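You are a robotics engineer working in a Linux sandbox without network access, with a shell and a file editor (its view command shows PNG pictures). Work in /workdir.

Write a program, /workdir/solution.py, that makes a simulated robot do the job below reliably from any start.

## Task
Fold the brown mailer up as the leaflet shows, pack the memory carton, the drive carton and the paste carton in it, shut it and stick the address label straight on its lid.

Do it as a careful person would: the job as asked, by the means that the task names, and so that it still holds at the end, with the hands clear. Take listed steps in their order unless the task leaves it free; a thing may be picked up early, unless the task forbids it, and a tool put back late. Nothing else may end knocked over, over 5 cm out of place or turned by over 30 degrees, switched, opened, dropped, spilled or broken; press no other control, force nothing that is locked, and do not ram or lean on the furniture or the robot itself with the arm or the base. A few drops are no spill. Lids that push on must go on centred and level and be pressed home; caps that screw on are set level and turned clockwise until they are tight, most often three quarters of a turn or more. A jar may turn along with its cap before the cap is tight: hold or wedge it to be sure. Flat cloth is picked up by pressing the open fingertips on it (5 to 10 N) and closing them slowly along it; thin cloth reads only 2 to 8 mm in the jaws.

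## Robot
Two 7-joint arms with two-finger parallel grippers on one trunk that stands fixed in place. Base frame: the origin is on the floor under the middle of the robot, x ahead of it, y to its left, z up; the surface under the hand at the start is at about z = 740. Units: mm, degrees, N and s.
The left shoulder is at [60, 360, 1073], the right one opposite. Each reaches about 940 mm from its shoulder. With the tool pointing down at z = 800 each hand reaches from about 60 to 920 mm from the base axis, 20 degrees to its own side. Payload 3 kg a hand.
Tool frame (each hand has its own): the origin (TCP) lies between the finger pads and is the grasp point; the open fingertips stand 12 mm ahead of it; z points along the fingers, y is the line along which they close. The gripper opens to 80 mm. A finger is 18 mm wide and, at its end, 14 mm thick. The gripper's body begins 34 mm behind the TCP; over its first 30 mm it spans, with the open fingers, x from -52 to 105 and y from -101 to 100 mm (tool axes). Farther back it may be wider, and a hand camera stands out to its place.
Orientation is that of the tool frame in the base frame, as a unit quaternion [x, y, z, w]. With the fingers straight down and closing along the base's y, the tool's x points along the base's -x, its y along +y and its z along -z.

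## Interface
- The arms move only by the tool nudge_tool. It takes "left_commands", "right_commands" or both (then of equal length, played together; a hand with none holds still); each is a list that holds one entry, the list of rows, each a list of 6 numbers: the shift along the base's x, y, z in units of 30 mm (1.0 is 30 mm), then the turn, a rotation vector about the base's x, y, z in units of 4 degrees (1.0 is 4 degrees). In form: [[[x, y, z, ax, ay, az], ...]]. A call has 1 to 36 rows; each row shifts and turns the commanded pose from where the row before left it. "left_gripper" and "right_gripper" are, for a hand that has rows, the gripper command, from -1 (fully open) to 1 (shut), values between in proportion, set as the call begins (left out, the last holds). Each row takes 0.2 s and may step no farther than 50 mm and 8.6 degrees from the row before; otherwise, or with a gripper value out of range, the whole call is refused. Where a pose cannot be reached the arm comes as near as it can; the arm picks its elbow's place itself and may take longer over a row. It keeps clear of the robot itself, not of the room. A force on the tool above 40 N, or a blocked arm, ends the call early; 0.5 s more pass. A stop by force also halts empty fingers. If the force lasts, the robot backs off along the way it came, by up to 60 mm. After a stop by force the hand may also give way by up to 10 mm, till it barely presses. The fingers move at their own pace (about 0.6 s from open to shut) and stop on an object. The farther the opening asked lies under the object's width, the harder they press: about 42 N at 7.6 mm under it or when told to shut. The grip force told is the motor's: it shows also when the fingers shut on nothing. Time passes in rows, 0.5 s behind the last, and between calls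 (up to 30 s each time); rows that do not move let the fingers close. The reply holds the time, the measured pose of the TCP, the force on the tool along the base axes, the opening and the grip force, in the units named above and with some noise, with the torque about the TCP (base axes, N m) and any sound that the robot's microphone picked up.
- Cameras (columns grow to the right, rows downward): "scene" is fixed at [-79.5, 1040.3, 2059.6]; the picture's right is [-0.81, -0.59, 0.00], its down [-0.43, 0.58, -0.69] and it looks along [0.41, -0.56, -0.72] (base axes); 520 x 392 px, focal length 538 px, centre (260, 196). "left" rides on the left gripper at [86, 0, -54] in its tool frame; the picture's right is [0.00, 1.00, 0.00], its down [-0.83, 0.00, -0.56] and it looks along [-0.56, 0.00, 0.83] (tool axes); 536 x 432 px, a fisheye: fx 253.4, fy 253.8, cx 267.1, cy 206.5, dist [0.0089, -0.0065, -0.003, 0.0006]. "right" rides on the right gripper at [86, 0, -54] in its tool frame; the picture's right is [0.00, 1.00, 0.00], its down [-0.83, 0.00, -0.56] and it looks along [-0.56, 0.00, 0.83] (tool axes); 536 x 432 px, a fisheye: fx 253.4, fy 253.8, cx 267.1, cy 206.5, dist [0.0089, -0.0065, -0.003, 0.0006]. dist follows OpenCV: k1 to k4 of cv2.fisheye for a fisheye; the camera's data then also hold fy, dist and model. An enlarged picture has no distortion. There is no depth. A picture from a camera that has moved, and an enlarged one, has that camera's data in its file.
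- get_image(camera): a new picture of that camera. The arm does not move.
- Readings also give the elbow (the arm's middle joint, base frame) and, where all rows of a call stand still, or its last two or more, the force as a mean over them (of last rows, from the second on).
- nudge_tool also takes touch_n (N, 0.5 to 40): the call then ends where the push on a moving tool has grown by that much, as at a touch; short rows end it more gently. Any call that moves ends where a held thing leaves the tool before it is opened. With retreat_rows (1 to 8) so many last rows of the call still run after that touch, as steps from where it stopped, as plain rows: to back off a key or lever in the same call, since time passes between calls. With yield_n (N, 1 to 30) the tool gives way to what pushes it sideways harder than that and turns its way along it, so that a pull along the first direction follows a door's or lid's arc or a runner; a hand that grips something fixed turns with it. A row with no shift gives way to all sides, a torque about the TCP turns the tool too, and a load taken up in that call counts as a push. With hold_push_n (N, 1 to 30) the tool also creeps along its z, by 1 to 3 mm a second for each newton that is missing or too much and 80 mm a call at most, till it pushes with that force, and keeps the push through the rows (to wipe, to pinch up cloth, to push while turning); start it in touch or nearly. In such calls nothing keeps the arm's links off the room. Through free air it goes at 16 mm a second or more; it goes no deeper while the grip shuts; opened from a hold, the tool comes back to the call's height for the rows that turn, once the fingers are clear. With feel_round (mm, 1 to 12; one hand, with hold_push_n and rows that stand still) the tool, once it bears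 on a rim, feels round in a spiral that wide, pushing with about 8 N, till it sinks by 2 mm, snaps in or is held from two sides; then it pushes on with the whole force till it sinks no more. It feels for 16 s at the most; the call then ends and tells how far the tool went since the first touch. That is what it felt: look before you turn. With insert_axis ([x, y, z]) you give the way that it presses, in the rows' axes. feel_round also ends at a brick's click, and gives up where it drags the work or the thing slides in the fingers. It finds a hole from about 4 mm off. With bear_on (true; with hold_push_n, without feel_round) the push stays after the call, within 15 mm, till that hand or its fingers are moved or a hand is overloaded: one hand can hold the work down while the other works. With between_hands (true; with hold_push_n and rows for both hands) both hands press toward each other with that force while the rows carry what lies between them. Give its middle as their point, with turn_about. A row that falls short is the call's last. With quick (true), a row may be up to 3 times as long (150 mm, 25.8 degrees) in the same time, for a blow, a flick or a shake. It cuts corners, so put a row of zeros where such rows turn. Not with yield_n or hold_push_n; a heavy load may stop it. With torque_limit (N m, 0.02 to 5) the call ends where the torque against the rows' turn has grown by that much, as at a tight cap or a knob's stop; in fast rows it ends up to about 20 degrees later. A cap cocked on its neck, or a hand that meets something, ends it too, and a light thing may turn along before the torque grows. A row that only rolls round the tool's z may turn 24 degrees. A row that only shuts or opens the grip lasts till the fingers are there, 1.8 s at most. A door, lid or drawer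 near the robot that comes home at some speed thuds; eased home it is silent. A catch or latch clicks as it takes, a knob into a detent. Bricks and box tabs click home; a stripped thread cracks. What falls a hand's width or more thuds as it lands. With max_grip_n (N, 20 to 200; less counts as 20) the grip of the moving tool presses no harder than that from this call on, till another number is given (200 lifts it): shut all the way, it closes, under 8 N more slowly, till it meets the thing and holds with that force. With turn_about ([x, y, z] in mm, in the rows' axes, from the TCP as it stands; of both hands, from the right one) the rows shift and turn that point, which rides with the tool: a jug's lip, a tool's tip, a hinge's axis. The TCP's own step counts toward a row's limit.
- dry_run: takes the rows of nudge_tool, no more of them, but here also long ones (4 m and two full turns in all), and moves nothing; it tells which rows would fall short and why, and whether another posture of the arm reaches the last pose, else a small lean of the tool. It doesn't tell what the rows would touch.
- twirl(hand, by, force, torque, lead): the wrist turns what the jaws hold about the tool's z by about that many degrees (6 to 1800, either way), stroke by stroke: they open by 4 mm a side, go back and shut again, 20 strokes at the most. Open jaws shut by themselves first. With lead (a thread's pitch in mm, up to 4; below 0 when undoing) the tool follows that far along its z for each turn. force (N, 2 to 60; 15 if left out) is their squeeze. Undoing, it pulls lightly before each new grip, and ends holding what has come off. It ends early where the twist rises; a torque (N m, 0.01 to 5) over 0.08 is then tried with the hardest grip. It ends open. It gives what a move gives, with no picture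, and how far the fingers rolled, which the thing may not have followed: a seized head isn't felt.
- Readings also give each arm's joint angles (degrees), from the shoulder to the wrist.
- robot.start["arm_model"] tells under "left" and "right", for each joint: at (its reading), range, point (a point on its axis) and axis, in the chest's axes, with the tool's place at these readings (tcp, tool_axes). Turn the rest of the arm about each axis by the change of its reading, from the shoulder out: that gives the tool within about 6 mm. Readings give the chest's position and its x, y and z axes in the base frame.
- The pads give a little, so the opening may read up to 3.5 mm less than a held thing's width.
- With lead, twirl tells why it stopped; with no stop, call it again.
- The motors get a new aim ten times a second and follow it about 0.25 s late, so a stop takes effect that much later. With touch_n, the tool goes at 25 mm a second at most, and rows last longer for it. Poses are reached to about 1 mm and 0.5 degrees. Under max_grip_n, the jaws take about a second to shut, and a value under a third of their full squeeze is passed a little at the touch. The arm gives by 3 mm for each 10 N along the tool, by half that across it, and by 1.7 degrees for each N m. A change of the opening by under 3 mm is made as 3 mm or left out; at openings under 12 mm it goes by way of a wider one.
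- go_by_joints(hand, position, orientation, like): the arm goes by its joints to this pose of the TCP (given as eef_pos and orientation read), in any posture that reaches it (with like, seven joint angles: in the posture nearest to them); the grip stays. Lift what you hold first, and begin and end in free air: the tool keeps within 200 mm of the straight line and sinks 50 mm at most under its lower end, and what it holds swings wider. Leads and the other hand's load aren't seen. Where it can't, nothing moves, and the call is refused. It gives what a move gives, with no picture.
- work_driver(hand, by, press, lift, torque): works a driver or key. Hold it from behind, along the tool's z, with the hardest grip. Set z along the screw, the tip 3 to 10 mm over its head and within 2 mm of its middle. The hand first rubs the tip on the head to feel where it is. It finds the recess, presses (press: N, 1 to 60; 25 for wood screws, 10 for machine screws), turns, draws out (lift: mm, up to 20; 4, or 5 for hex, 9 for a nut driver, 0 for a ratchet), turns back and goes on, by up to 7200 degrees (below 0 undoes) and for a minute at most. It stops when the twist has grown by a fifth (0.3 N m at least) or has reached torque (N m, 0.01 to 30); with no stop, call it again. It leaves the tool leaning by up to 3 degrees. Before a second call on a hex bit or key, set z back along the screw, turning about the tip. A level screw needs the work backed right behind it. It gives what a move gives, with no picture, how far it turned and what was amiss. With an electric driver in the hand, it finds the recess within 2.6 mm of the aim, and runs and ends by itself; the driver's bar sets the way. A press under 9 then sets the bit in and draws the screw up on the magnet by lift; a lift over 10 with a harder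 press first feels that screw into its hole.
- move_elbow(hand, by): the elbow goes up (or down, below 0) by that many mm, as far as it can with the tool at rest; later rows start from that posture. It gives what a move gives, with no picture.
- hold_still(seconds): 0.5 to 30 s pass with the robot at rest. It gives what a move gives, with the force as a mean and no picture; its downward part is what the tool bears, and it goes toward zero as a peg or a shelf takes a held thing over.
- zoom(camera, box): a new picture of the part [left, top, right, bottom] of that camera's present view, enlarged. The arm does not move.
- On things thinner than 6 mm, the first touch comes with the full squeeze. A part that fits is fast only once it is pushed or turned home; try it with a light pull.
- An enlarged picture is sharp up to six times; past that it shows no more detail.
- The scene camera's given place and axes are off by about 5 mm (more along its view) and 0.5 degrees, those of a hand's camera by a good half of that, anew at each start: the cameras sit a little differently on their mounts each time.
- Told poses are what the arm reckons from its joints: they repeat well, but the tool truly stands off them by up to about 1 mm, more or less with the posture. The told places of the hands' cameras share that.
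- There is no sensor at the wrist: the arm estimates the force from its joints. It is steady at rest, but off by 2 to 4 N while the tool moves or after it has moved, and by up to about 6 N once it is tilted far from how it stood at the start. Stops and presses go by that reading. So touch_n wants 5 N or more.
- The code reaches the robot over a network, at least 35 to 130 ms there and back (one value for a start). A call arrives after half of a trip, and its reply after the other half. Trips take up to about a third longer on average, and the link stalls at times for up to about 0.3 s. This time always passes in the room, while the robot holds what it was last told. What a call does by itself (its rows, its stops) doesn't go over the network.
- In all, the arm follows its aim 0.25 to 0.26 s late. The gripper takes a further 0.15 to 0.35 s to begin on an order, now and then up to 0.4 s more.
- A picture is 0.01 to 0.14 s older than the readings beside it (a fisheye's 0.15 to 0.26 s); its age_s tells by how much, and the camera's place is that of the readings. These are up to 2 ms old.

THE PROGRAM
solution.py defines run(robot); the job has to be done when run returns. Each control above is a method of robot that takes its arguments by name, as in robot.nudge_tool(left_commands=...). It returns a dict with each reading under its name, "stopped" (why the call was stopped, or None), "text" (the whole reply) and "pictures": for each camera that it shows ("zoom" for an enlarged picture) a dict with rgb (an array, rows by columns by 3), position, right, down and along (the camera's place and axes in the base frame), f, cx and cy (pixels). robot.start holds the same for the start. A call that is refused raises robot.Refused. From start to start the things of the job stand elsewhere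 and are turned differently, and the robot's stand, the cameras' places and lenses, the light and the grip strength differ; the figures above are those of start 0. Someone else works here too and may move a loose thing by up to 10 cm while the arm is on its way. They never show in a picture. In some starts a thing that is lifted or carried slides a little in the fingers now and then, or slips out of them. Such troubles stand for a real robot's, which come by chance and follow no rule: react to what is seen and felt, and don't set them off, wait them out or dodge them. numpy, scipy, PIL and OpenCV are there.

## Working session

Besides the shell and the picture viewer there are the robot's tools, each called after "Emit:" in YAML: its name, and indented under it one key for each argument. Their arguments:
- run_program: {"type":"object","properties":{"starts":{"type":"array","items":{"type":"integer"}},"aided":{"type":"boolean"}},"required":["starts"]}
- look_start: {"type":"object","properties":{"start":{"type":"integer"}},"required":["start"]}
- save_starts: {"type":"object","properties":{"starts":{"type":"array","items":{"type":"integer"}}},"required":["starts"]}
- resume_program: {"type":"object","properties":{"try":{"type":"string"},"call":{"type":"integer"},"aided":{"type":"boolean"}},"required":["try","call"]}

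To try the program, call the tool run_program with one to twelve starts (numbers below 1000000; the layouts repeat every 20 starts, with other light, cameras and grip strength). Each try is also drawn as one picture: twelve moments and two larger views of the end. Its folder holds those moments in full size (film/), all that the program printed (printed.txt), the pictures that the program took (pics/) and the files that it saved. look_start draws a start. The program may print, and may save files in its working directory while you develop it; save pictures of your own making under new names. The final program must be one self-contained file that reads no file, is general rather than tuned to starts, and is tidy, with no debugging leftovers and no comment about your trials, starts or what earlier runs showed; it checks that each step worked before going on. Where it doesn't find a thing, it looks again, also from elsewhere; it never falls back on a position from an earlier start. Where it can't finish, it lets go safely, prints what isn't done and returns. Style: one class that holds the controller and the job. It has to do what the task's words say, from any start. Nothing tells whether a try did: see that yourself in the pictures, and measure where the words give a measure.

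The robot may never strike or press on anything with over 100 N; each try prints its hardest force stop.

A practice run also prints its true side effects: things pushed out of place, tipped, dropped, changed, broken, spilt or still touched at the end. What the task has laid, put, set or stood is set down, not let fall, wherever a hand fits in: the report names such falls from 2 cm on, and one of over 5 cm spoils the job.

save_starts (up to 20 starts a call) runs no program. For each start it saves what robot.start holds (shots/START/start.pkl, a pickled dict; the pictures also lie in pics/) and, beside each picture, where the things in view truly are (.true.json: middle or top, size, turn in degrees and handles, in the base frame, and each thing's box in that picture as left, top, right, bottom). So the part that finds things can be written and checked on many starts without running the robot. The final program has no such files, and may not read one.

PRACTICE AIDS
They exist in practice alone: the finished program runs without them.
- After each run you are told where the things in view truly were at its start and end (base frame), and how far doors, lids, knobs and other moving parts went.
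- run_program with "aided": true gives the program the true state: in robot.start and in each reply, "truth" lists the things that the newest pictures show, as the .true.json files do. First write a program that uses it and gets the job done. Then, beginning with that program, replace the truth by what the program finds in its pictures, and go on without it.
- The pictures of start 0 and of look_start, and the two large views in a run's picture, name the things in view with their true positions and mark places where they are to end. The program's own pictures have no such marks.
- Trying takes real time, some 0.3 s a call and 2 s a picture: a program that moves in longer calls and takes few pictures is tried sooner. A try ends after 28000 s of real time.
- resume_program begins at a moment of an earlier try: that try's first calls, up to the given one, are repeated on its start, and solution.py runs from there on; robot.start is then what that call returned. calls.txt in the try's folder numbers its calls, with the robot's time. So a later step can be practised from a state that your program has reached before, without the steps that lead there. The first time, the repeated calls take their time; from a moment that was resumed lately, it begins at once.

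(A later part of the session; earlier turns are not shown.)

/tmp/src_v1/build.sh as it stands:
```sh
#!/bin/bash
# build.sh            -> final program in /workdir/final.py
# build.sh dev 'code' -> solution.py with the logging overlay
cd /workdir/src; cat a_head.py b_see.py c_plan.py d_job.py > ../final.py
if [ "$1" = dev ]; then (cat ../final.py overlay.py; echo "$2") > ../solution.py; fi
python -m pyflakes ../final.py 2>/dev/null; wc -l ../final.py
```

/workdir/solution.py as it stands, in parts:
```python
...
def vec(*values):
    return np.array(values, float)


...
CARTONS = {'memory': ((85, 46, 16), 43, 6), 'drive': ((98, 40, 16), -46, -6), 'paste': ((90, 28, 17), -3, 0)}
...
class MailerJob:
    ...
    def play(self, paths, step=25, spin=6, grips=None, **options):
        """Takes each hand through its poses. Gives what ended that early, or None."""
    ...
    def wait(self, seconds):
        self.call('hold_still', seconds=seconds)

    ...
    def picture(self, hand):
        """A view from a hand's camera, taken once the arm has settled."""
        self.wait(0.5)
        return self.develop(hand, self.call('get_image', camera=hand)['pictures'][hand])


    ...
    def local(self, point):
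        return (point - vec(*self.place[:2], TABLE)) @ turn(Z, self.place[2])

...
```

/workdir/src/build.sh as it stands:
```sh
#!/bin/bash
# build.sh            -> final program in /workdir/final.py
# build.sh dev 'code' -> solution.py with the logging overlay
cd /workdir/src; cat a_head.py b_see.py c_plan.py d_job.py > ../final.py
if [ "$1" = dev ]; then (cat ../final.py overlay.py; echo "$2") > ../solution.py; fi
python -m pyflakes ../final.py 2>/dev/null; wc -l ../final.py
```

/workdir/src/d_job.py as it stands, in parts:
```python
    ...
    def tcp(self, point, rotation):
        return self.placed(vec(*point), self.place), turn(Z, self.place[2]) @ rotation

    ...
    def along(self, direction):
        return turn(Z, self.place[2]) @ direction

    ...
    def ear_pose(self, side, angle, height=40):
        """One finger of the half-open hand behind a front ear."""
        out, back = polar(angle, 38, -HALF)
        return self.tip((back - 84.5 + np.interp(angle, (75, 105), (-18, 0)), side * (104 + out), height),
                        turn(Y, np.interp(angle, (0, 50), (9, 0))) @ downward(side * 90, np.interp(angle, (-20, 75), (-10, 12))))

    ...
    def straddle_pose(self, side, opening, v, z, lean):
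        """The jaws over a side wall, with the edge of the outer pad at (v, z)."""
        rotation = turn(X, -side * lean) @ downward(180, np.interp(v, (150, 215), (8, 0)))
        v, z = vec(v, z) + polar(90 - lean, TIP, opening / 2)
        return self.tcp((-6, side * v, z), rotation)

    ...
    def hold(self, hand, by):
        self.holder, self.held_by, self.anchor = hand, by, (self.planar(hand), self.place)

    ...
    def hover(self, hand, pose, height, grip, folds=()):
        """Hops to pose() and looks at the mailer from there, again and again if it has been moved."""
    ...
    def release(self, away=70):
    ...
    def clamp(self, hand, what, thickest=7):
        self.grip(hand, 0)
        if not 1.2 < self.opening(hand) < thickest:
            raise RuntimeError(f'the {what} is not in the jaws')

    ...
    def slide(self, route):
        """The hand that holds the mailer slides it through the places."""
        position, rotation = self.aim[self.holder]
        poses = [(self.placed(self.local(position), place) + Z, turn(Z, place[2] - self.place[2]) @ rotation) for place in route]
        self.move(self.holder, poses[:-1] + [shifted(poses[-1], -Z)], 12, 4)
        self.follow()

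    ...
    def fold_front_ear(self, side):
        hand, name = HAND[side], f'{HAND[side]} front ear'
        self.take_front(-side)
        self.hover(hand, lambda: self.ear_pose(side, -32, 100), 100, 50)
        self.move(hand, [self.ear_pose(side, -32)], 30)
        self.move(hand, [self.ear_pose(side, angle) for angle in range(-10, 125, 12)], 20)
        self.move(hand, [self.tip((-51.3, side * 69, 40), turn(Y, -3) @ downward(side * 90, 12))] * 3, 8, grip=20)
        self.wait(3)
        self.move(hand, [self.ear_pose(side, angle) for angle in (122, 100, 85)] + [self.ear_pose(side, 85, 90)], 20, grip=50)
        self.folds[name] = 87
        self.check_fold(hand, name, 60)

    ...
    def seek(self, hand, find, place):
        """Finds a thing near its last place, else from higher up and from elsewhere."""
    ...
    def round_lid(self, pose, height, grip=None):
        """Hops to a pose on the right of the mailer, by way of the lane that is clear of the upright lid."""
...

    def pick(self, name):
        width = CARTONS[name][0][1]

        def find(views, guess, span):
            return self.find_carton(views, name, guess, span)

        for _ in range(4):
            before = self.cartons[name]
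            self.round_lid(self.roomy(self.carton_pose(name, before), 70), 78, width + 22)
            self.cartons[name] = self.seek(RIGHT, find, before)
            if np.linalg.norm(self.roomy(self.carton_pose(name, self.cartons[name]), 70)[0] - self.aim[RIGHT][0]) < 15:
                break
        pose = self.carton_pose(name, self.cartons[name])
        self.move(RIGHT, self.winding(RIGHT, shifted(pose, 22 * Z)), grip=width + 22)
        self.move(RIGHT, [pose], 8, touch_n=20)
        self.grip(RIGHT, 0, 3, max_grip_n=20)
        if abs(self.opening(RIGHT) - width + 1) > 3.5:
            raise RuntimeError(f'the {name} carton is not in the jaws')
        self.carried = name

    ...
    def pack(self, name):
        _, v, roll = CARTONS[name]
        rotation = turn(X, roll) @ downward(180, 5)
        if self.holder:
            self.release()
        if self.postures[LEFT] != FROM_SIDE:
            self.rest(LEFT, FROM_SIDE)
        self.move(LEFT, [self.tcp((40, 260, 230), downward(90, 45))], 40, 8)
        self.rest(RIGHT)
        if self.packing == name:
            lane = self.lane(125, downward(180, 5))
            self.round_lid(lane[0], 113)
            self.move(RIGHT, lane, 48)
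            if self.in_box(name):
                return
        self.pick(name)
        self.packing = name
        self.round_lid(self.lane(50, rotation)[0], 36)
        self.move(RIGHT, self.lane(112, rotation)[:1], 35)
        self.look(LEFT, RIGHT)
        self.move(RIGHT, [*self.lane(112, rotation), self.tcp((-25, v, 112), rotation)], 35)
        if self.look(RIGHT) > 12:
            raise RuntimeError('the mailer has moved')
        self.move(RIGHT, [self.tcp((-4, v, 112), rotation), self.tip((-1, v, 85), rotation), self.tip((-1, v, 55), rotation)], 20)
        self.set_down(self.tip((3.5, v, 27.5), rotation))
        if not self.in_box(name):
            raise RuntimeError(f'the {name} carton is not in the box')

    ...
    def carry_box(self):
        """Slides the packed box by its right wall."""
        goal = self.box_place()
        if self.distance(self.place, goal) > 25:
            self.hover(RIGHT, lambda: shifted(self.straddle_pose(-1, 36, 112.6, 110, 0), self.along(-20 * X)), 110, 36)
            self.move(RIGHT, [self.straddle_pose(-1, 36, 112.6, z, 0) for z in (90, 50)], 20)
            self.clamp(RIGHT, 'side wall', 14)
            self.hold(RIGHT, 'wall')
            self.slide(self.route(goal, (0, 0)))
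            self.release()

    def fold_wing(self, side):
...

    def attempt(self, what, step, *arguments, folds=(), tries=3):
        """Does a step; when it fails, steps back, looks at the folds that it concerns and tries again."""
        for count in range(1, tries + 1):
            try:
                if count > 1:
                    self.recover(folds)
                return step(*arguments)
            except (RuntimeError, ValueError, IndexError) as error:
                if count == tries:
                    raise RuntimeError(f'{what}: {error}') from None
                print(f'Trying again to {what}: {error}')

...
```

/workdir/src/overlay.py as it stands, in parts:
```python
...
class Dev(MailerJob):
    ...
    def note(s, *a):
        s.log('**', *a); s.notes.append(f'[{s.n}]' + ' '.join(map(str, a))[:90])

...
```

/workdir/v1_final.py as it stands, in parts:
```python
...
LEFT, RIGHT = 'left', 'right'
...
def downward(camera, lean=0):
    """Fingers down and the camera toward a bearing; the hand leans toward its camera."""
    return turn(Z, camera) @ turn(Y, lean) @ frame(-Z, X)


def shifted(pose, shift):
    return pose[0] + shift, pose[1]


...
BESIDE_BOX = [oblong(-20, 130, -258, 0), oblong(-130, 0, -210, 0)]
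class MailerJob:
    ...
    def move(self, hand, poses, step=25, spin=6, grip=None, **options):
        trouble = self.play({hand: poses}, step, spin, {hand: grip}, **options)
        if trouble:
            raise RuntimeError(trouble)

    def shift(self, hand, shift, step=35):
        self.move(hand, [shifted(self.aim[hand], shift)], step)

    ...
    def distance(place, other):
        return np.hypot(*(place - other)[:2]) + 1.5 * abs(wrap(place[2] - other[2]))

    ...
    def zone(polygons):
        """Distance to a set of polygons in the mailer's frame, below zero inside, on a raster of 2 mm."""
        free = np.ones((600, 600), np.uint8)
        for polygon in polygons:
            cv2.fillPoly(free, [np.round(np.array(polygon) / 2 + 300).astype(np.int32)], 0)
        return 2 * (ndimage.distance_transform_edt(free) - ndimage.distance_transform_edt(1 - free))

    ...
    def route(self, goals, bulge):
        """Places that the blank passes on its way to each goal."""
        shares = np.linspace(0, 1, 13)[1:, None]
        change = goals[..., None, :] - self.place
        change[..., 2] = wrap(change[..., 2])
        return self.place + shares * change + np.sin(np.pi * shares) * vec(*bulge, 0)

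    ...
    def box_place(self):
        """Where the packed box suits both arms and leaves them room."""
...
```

```bash
cd /workdir; cp src/d_job.py src/d_job_v1.py.bak; python3 - <<'P'
p='src/d_job.py'; s=open(p).read()
def rep(a,b):
    global s
    assert s.count(a)==1,(s.count(a),a)
    s=s.replace(a,b)
rep("""        self.hover(hand, lambda: self.ear_pose(side, -32, 100), 100, 50)
        self.move(hand, [self.ear_pose(side, -32)], 30)
        self.move(hand, [self.ear_pose(side, angle) for angle in range(-10, 125, 12)], 20)""",
"""        self.hover(hand, lambda: self.ear_pose(side, -45, 100), 100, 50)
        self.move(hand, [self.ear_pose(side, -45)], 30)
        self.move(hand, [self.ear_pose(side, angle) for angle in range(-22, 125, 12)], 20)""")
rep("""    def pick(self, name):
""",'''    def slide_box(self, goal):
        """Slides the box by its right wall."""
        self.hover(RIGHT, lambda: shifted(self.straddle_pose(-1, 36, 112.6, 110, 0), self.along(-20 * X)), 110, 36)
        self.move(RIGHT, [self.straddle_pose(-1, 36, 112.6, z, 0) for z in (90, 50)], 20)
        self.clamp(RIGHT, 'side wall', 14)
        self.hold(RIGHT, 'wall')
        self.slide(self.route(goal, (0, 0)))
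        self.release()

    def make_way(self, name):
        """Slides the box to the left if it keeps the hand from a carton."""
        goals = self.place + np.arange(0, 161, 10)[:, None] * self.along(Y)
        gaps = self.gaps(self.zone(BESIDE_BOX), self.cartons[name][None], goals)[:, 0]
        if self.folds['back'] > 25 and gaps[0] < min(-6, gaps.max() - 6):
            goal, lane = goals[np.argmax(gaps >= min(8, gaps.max()))], self.lane(125, downward(180, 5))
            self.shift(LEFT, goal - self.place)
            self.round_lid(lane[0], 113)
            self.slide_box(goal)
            self.move(RIGHT, self.lane(125, downward(180, 5))[::-1], 48)

    def pick(self, name):
''')
rep("""            self.cartons[name] = self.seek(RIGHT, find, before)
            if np""","""            self.cartons[name] = self.seek(RIGHT, find, before)
            self.make_way(name)
            if np""")
rep("""        self.move(RIGHT, [*self.lane(112, rotation), self.tcp((-25, v, 112), rotation)], 35)
""","""        self.move(RIGHT, self.lane(112, rotation) + [self.tcp((-4, across, 112), rotation) for across in (-110, v)], 35)
""")
rep('''        """Slides the packed box by its right wall."""
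        goal = self.box_place()
        if self.distance(self.place, goal) > 25:
            self.hover(RIGHT, lambda: shifted(self.straddle_pose(-1, 36, 112.6, 110, 0), self.along(-20 * X)), 110, 36)
            self.move(RIGHT, [self.straddle_pose(-1, 36, 112.6, z, 0) for z in (90, 50)], 20)
            self.clamp(RIGHT, 'side wall', 14)
            self.hold(RIGHT, 'wall')
            self.slide(self.route(goal, (0, 0)))
            self.release()
''','''        goal = self.box_place()
        if self.distance(self.place, goal) > 25:
            self.slide_box(goal)
''')
rep("folds=(), tries=3)","folds=(), tries=5)")
open(p,'w').write(s)
P
src/build.sh; for d in runs/095_*; do echo $(basename $d) $(grep "===== pack the memory" $d/log.txt | cut -d']' -f1); done; grep -H "JUMP brown" runs/0[7-9]*/log.txt | cut -c1-120
```

```text
1665 ../final.py
095_start200 [338
095_start201 [355
095_start202 [307
095_start203 [364
095_start205 [353
095_start206 [309
095_start208 [379
095_start209 [373
095_start213 [320
095_start214 [341
095_start216 [312
095_start217 [330
runs/075_start120/log.txt:[362] t618 ** JUMP brown mailer [-71. -35.   0.]
runs/075_start121/log.txt:[365] t588 ** JUMP brown mailer [-73. -30.  -1.]
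runs/075_start125/log.txt:[251] t413 ** JUMP brown mailer [-69.   5.   3.]
runs/075_start125/log.txt:[252] t414 ** JUMP brown mailer [18. -5. 36.]
runs/075_start128/log.txt:[368] t634 ** JUMP brown mailer [-63. -41.   1.]
runs/075_start131/log.txt:[331] t588 ** JUMP brown mailer [-52. -22.   2.]
runs/075_start133/log.txt:[345] t595 ** JUMP brown mailer [-69. -23.  -1.]
runs/075_start134/log.txt:[345] t563 ** JUMP brown mailer [-62. -34.   0.]
runs/075_start137/log.txt:[481] t748 ** JUMP brown mailer [30.  4.  0.]
runs/075_start137/log.txt:[485] t753 ** JUMP brown mailer [ -9. -38.   0.]
runs/076_start140/log.txt:[495] t809 ** JUMP brown mailer [18.  3.  0.]
runs/076_start141/log.txt:[484] t762 ** JUMP brown mailer [31.  2. -1.]
runs/076_start141/log.txt:[488] t769 ** JUMP brown mailer [-13. -23.  -1.]
runs/076_start148/log.txt:[529] t866 ** JUMP brown mailer [25.  3. -1.]
runs/076_start148/log.txt:[533] t872 ** JUMP brown mailer [ -8. -18.   0.]
runs/076_start149/log.txt:[518] t822 ** JUMP brown mailer [34.  4. -1.]
runs/076_start149/log.txt:[522] t828 ** JUMP brown mailer [-17. -28.   0.]
runs/076_start149/log.txt:[531] t844 ** JUMP brown mailer [-24.   0.   0.]
runs/076_start151/log.txt:[498] t781 ** JUMP brown mailer [25.  2. -1.]
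runs/076_start151/log.txt:[502] t787 ** JUMP brown mailer [-13. -24.   0.]
runs/076_start151/log.txt:[511] t804 ** JUMP brown mailer [-23.   0.   0.]
runs/076_start153/log.txt:[485] t762 ** JUMP brown mailer [30.  3. -1.]
runs/076_start153/log.txt:[489] t768 ** JUMP brown mailer [-10. -19.  -1.]
runs/076_start158/log.txt:[551] t902 ** JUMP brown mailer [30.  0. -1.]
runs/076_start158/log.txt:[555] t908 ** JUMP brown mailer [-14. -28.   0.]
runs/077_start141/log.txt:[494] t781 ** JUMP brown mailer [-19.  -2.   1.]
runs/082_start160/log.txt:[506] t780 ** JUMP brown mailer [21.  1.  0.]
runs/082_start160/log.txt:[525] t812 ** JUMP brown mailer [15. -5.  0.]
runs/082_start160/log.txt:[551] t853 ** JUMP brown mailer [32.  0. -1.]
runs/082_start160/log.txt:[564] t875 ** JUMP brown mailer [16. -4.  0.]
runs/082_start160/log.txt:[590] t914 ** JUMP brown mailer [32. -1.  0.]
runs/082_start165/log.txt:[508] t822 ** JUMP brown mailer [16.  1.  0.]
runs/082_start165/log.txt:[544] t885 ** JUMP brown mailer [24.  0.  0.]
runs/082_start165/log.txt:[574] t933 ** JUMP brown mailer [24.  0.  0.]
runs/082_start174/log.txt:[499] t763 ** JUMP brown mailer [16.  2.  0.]
runs/082_start174/log.txt:[535] t825 ** JUMP brown mailer [25.  2.  0.]
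runs/082_start174/log.txt:[565] t874 ** JUMP brown mailer [25.  2.  0.]
runs/084_start174/log.txt:[499] t761 ** JUMP brown mailer [41.  4.  3.]
runs/084_start174/log.txt:[500] t764 ** JUMP brown mailer [-23.  -2.  -3.]
runs/085_start174/log.txt:[499] t762 ** JUMP brown mailer [46.  5.  1.]
runs/085_start174/log.txt:[500] t764 ** JUMP brown mailer [-28.  -3.  -2.]
runs/085_start174/log.txt:[543] t832 ** JUMP brown mailer [24.  3.  0.]
runs/085_start174/log.txt:[549] t844 ** JUMP brown mailer [26.  3.  0.]
runs/085_start174/log.txt:[552] t848 ** JUMP brown mailer [26.  0.  0.]
runs/085_start174/log.txt:[555] t852 ** JUMP brown mailer [26.  1.  0.]
runs/085_start174/log.txt:[584] t893 ** JUMP brown mailer [24.  1.  0.]
runs/085_start174/log.txt:[590] t906 ** JUMP brown mailer [26.  1.  0.]
runs/085_start174/log.txt:[593] t910 ** JUMP brown mailer [29.  0.  0.]
runs/085_start174/log.txt:[596] t917 ** JUMP brown mailer [ 67. -10.   0.]
runs/087_start174/log.txt:[499] t763 ** JUMP brown mailer [15.  1.  0.]
runs/089_start174/log.txt:[499] t761 ** JUMP brown mailer [52.  6.  7.]
runs/089_start174/log.txt:[500] t764 ** JUMP brown mailer [-32.  -3.  -4.]
runs/090_start180/log.txt:[503] t772 ** JUMP brown mailer [ 4.  0. 15.]
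runs/090_start180/log.txt:[504] t775 ** JUMP brown mailer [12.  2. 13.]
runs/090_start180/log.txt:[505] t777 ** JUMP brown mailer [ 72.   6. -34.]
runs/090_start181/log.txt:[544] t818 ** JUMP brown mailer [ 9.  1. 21.]
runs/090_start181/log.txt:[545] t820 ** JUMP brown mailer [ 72.   7. -29.]
runs/090_start181/log.txt:[551] t832 ** JUMP brown mailer [-19. -13.  -1.]
runs/090_start181/log.txt:[615] t943 ** JUMP brown mailer [-18.  -5.   0.]
runs/090_start181/log.txt:[653] t1008 ** JUMP brown mailer [20.  7.  1.]
runs/090_start184/log.txt:[476] t744 ** JUMP brown mailer [ 8.  1. 22.]
runs/090_start184/log.txt:[477] t746 ** JUMP brown mailer [ 75.   6. -28.]
runs/090_start184/log.txt:[478] t748 ** JUMP brown mailer [15.  2. -1.]
runs/090_start184/log.txt:[483] t758 ** JUMP brown mailer [-36. -38.   0.]
runs/090_start185/log.txt:[524] t842 ** JUMP brown mailer [11.  0. 23.]
runs/090_start185/log.txt:[525] t844 ** JUMP brown mailer [ 76.   2. -32.]
runs/090_start185/log.txt:[531] t857 ** JUMP brown mailer [-44. -46.   0.]
runs/090_start185/log.txt:[568] t920 ** JUMP brown mailer [-19.  -4.   0.]
runs/090_start185/log.txt:[573] t925 ** JUMP brown mailer [-15.  -8.   0.]
runs/090_start185/log.txt:[606] t986 ** JUMP brown mailer [23. 11.  0.]
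runs/090_start185/log.txt:[618] t1009 ** JUMP brown mailer [-23.  -8.   0.]
runs/090_start185/log.txt:[621] t1013 ** JUMP brown mailer [-24.  -9.   0.]
runs/090_start188/log.txt:[502] t775 ** JUMP brown mailer [ 8.  1. 14.]
runs/090_start188/log.txt:[503] t777 ** JUMP brown mailer [ 72.   7. -32.]
runs/090_start190/log.txt:[511] t797 ** JUMP brown mailer [ 4.  1. 20.]
runs/090_start190/log.txt:[512] t799 ** JUMP brown mailer [14.  1. 20.]
runs/090_start190/log.txt:[513] t801 ** JUMP brown mailer [17.  3.  2.]
runs/090_start190/log.txt:[518] t812 ** JUMP brown mailer [  3.   0. -40.]
runs/090_start190/log.txt:[545] t859 ** JUMP brown mailer [18.  2.  0.]
runs/090_start190/log.txt:[569] t901 ** JUMP brown mailer [16.  2.  0.]
runs/090_start192/log.txt:[491] t784 ** JUMP brown mailer [ 9.  1. 25.]
runs/090_start192/log.txt:[492] t787 ** JUMP brown mailer [ 74.   7. -32.]
runs/090_start192/log.txt:[493] t789 ** JUMP brown mailer [15.  1.  0.]
runs/090_start192/log.txt:[498] t799 ** JUMP brown mailer [-21. -19.   0.]
runs/090_start192/log.txt:[547] t884 ** JUMP brown mailer [15.  3.  0.]
runs/090_start195/log.txt:[563] t878 ** JUMP brown mailer [11.  1. 24.]
runs/090_start195/log.txt:[564] t881 ** JUMP brown mailer [ 74.   6. -31.]
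runs/090_start195/log.txt:[570] t893 ** JUMP brown mailer [-18. -22.   0.]
runs/090_start196/log.txt:[451] t716 ** JUMP brown mailer [ 7.  1. 22.]
runs/090_start196/log.txt:[452] t718 ** JUMP brown mailer [ 73.   6. -28.]
runs/090_start196/log.txt:[458] t730 ** JUMP brown mailer [-17. -12.  -1.]
runs/090_start196/log.txt:[507] t817 ** JUMP brown mailer [15.  3.  0.]
runs/090_start197/log.txt:[486] t757 ** JUMP brown mailer [10.  2. 23.]
runs/090_start197/log.txt:[487] t759 ** JUMP brown mailer [ 76.   7. -33.]
runs/090_start197/log.txt:[493] t771 ** JUMP brown mailer [-24. -26.   0.]
runs/090_start197/log.txt:[519] t814 ** JUMP brown mailer [38.  5.  0.]
runs/092_start174/log.txt:[520] t801 ** JUMP brown mailer [-17.  -2.   0.]
runs/093_start174/log.txt:[520] t801 ** JUMP brown mailer [-42.  -5.   0.]
runs/093_start174/log.txt:[548] t853 ** JUMP brown mailer [12.  9. -1.]
runs/093_start174/log.txt:[549] t855 ** JUMP brown mailer [-10.  11.  -6.]
runs/093_start174/log.txt:[580] t918 ** JUMP brown mailer [ 5. 17. -7.]
```

```bash
cd /workdir; cat > /tmp/stage.py <<'P'
Dev.override=False
_move = Dev.move
def move(s, hand, poses, *a, **k):
    if sys._getframe(1).f_code.co_name == 'pack' and hand == RIGHT and len(poses) == 4:
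        if not hasattr(s, 'drops'):
            rng = np.random.default_rng(int(abs(s.robot.start['left_eef_pos'][0]) * 10))
            names = list(CARTONS); a1, a2 = rng.permutation(3)[:2]
            s.drops = {names[a1]: rng.uniform(-215, -112), names[a2]: rng.uniform(-112, CARTONS[names[a2]][1])}
        v = s.drops.pop(s.carried, None)
        if v is not None:
            name = s.carried
            u = np.interp(v, (-175, -110), (-25, -4))
            _move(s, hand, [p for p in poses if s.local(p[0])[1] < v] + [s.tcp((u, v, 112), poses[0][1])], 35)
            s.carried = None
            s.play({hand: [s.aim[hand]] * 2}, grips={hand: 60}); s.wait(0.5); s.play({hand: [s.aim[hand]] * 2}, grips={hand: 0})
            s.carried = name; s.picture(RIGHT)
            t = s.T.get(name + ' carton')
            s.note('DROP', name, round(v), t and (s.local(vec(*t['centre'])), t['tilt'], t['yaw']))
            raise RuntimeError('staged')
    return _move(s, hand, poses, *a, **k)
Dev.move = move
P
src/build.sh dev "$(cat /tmp/stage.py)"; python3 -c "import ast;ast.parse(open('solution.py').read())"
```

```text
1665 ../final.py
```

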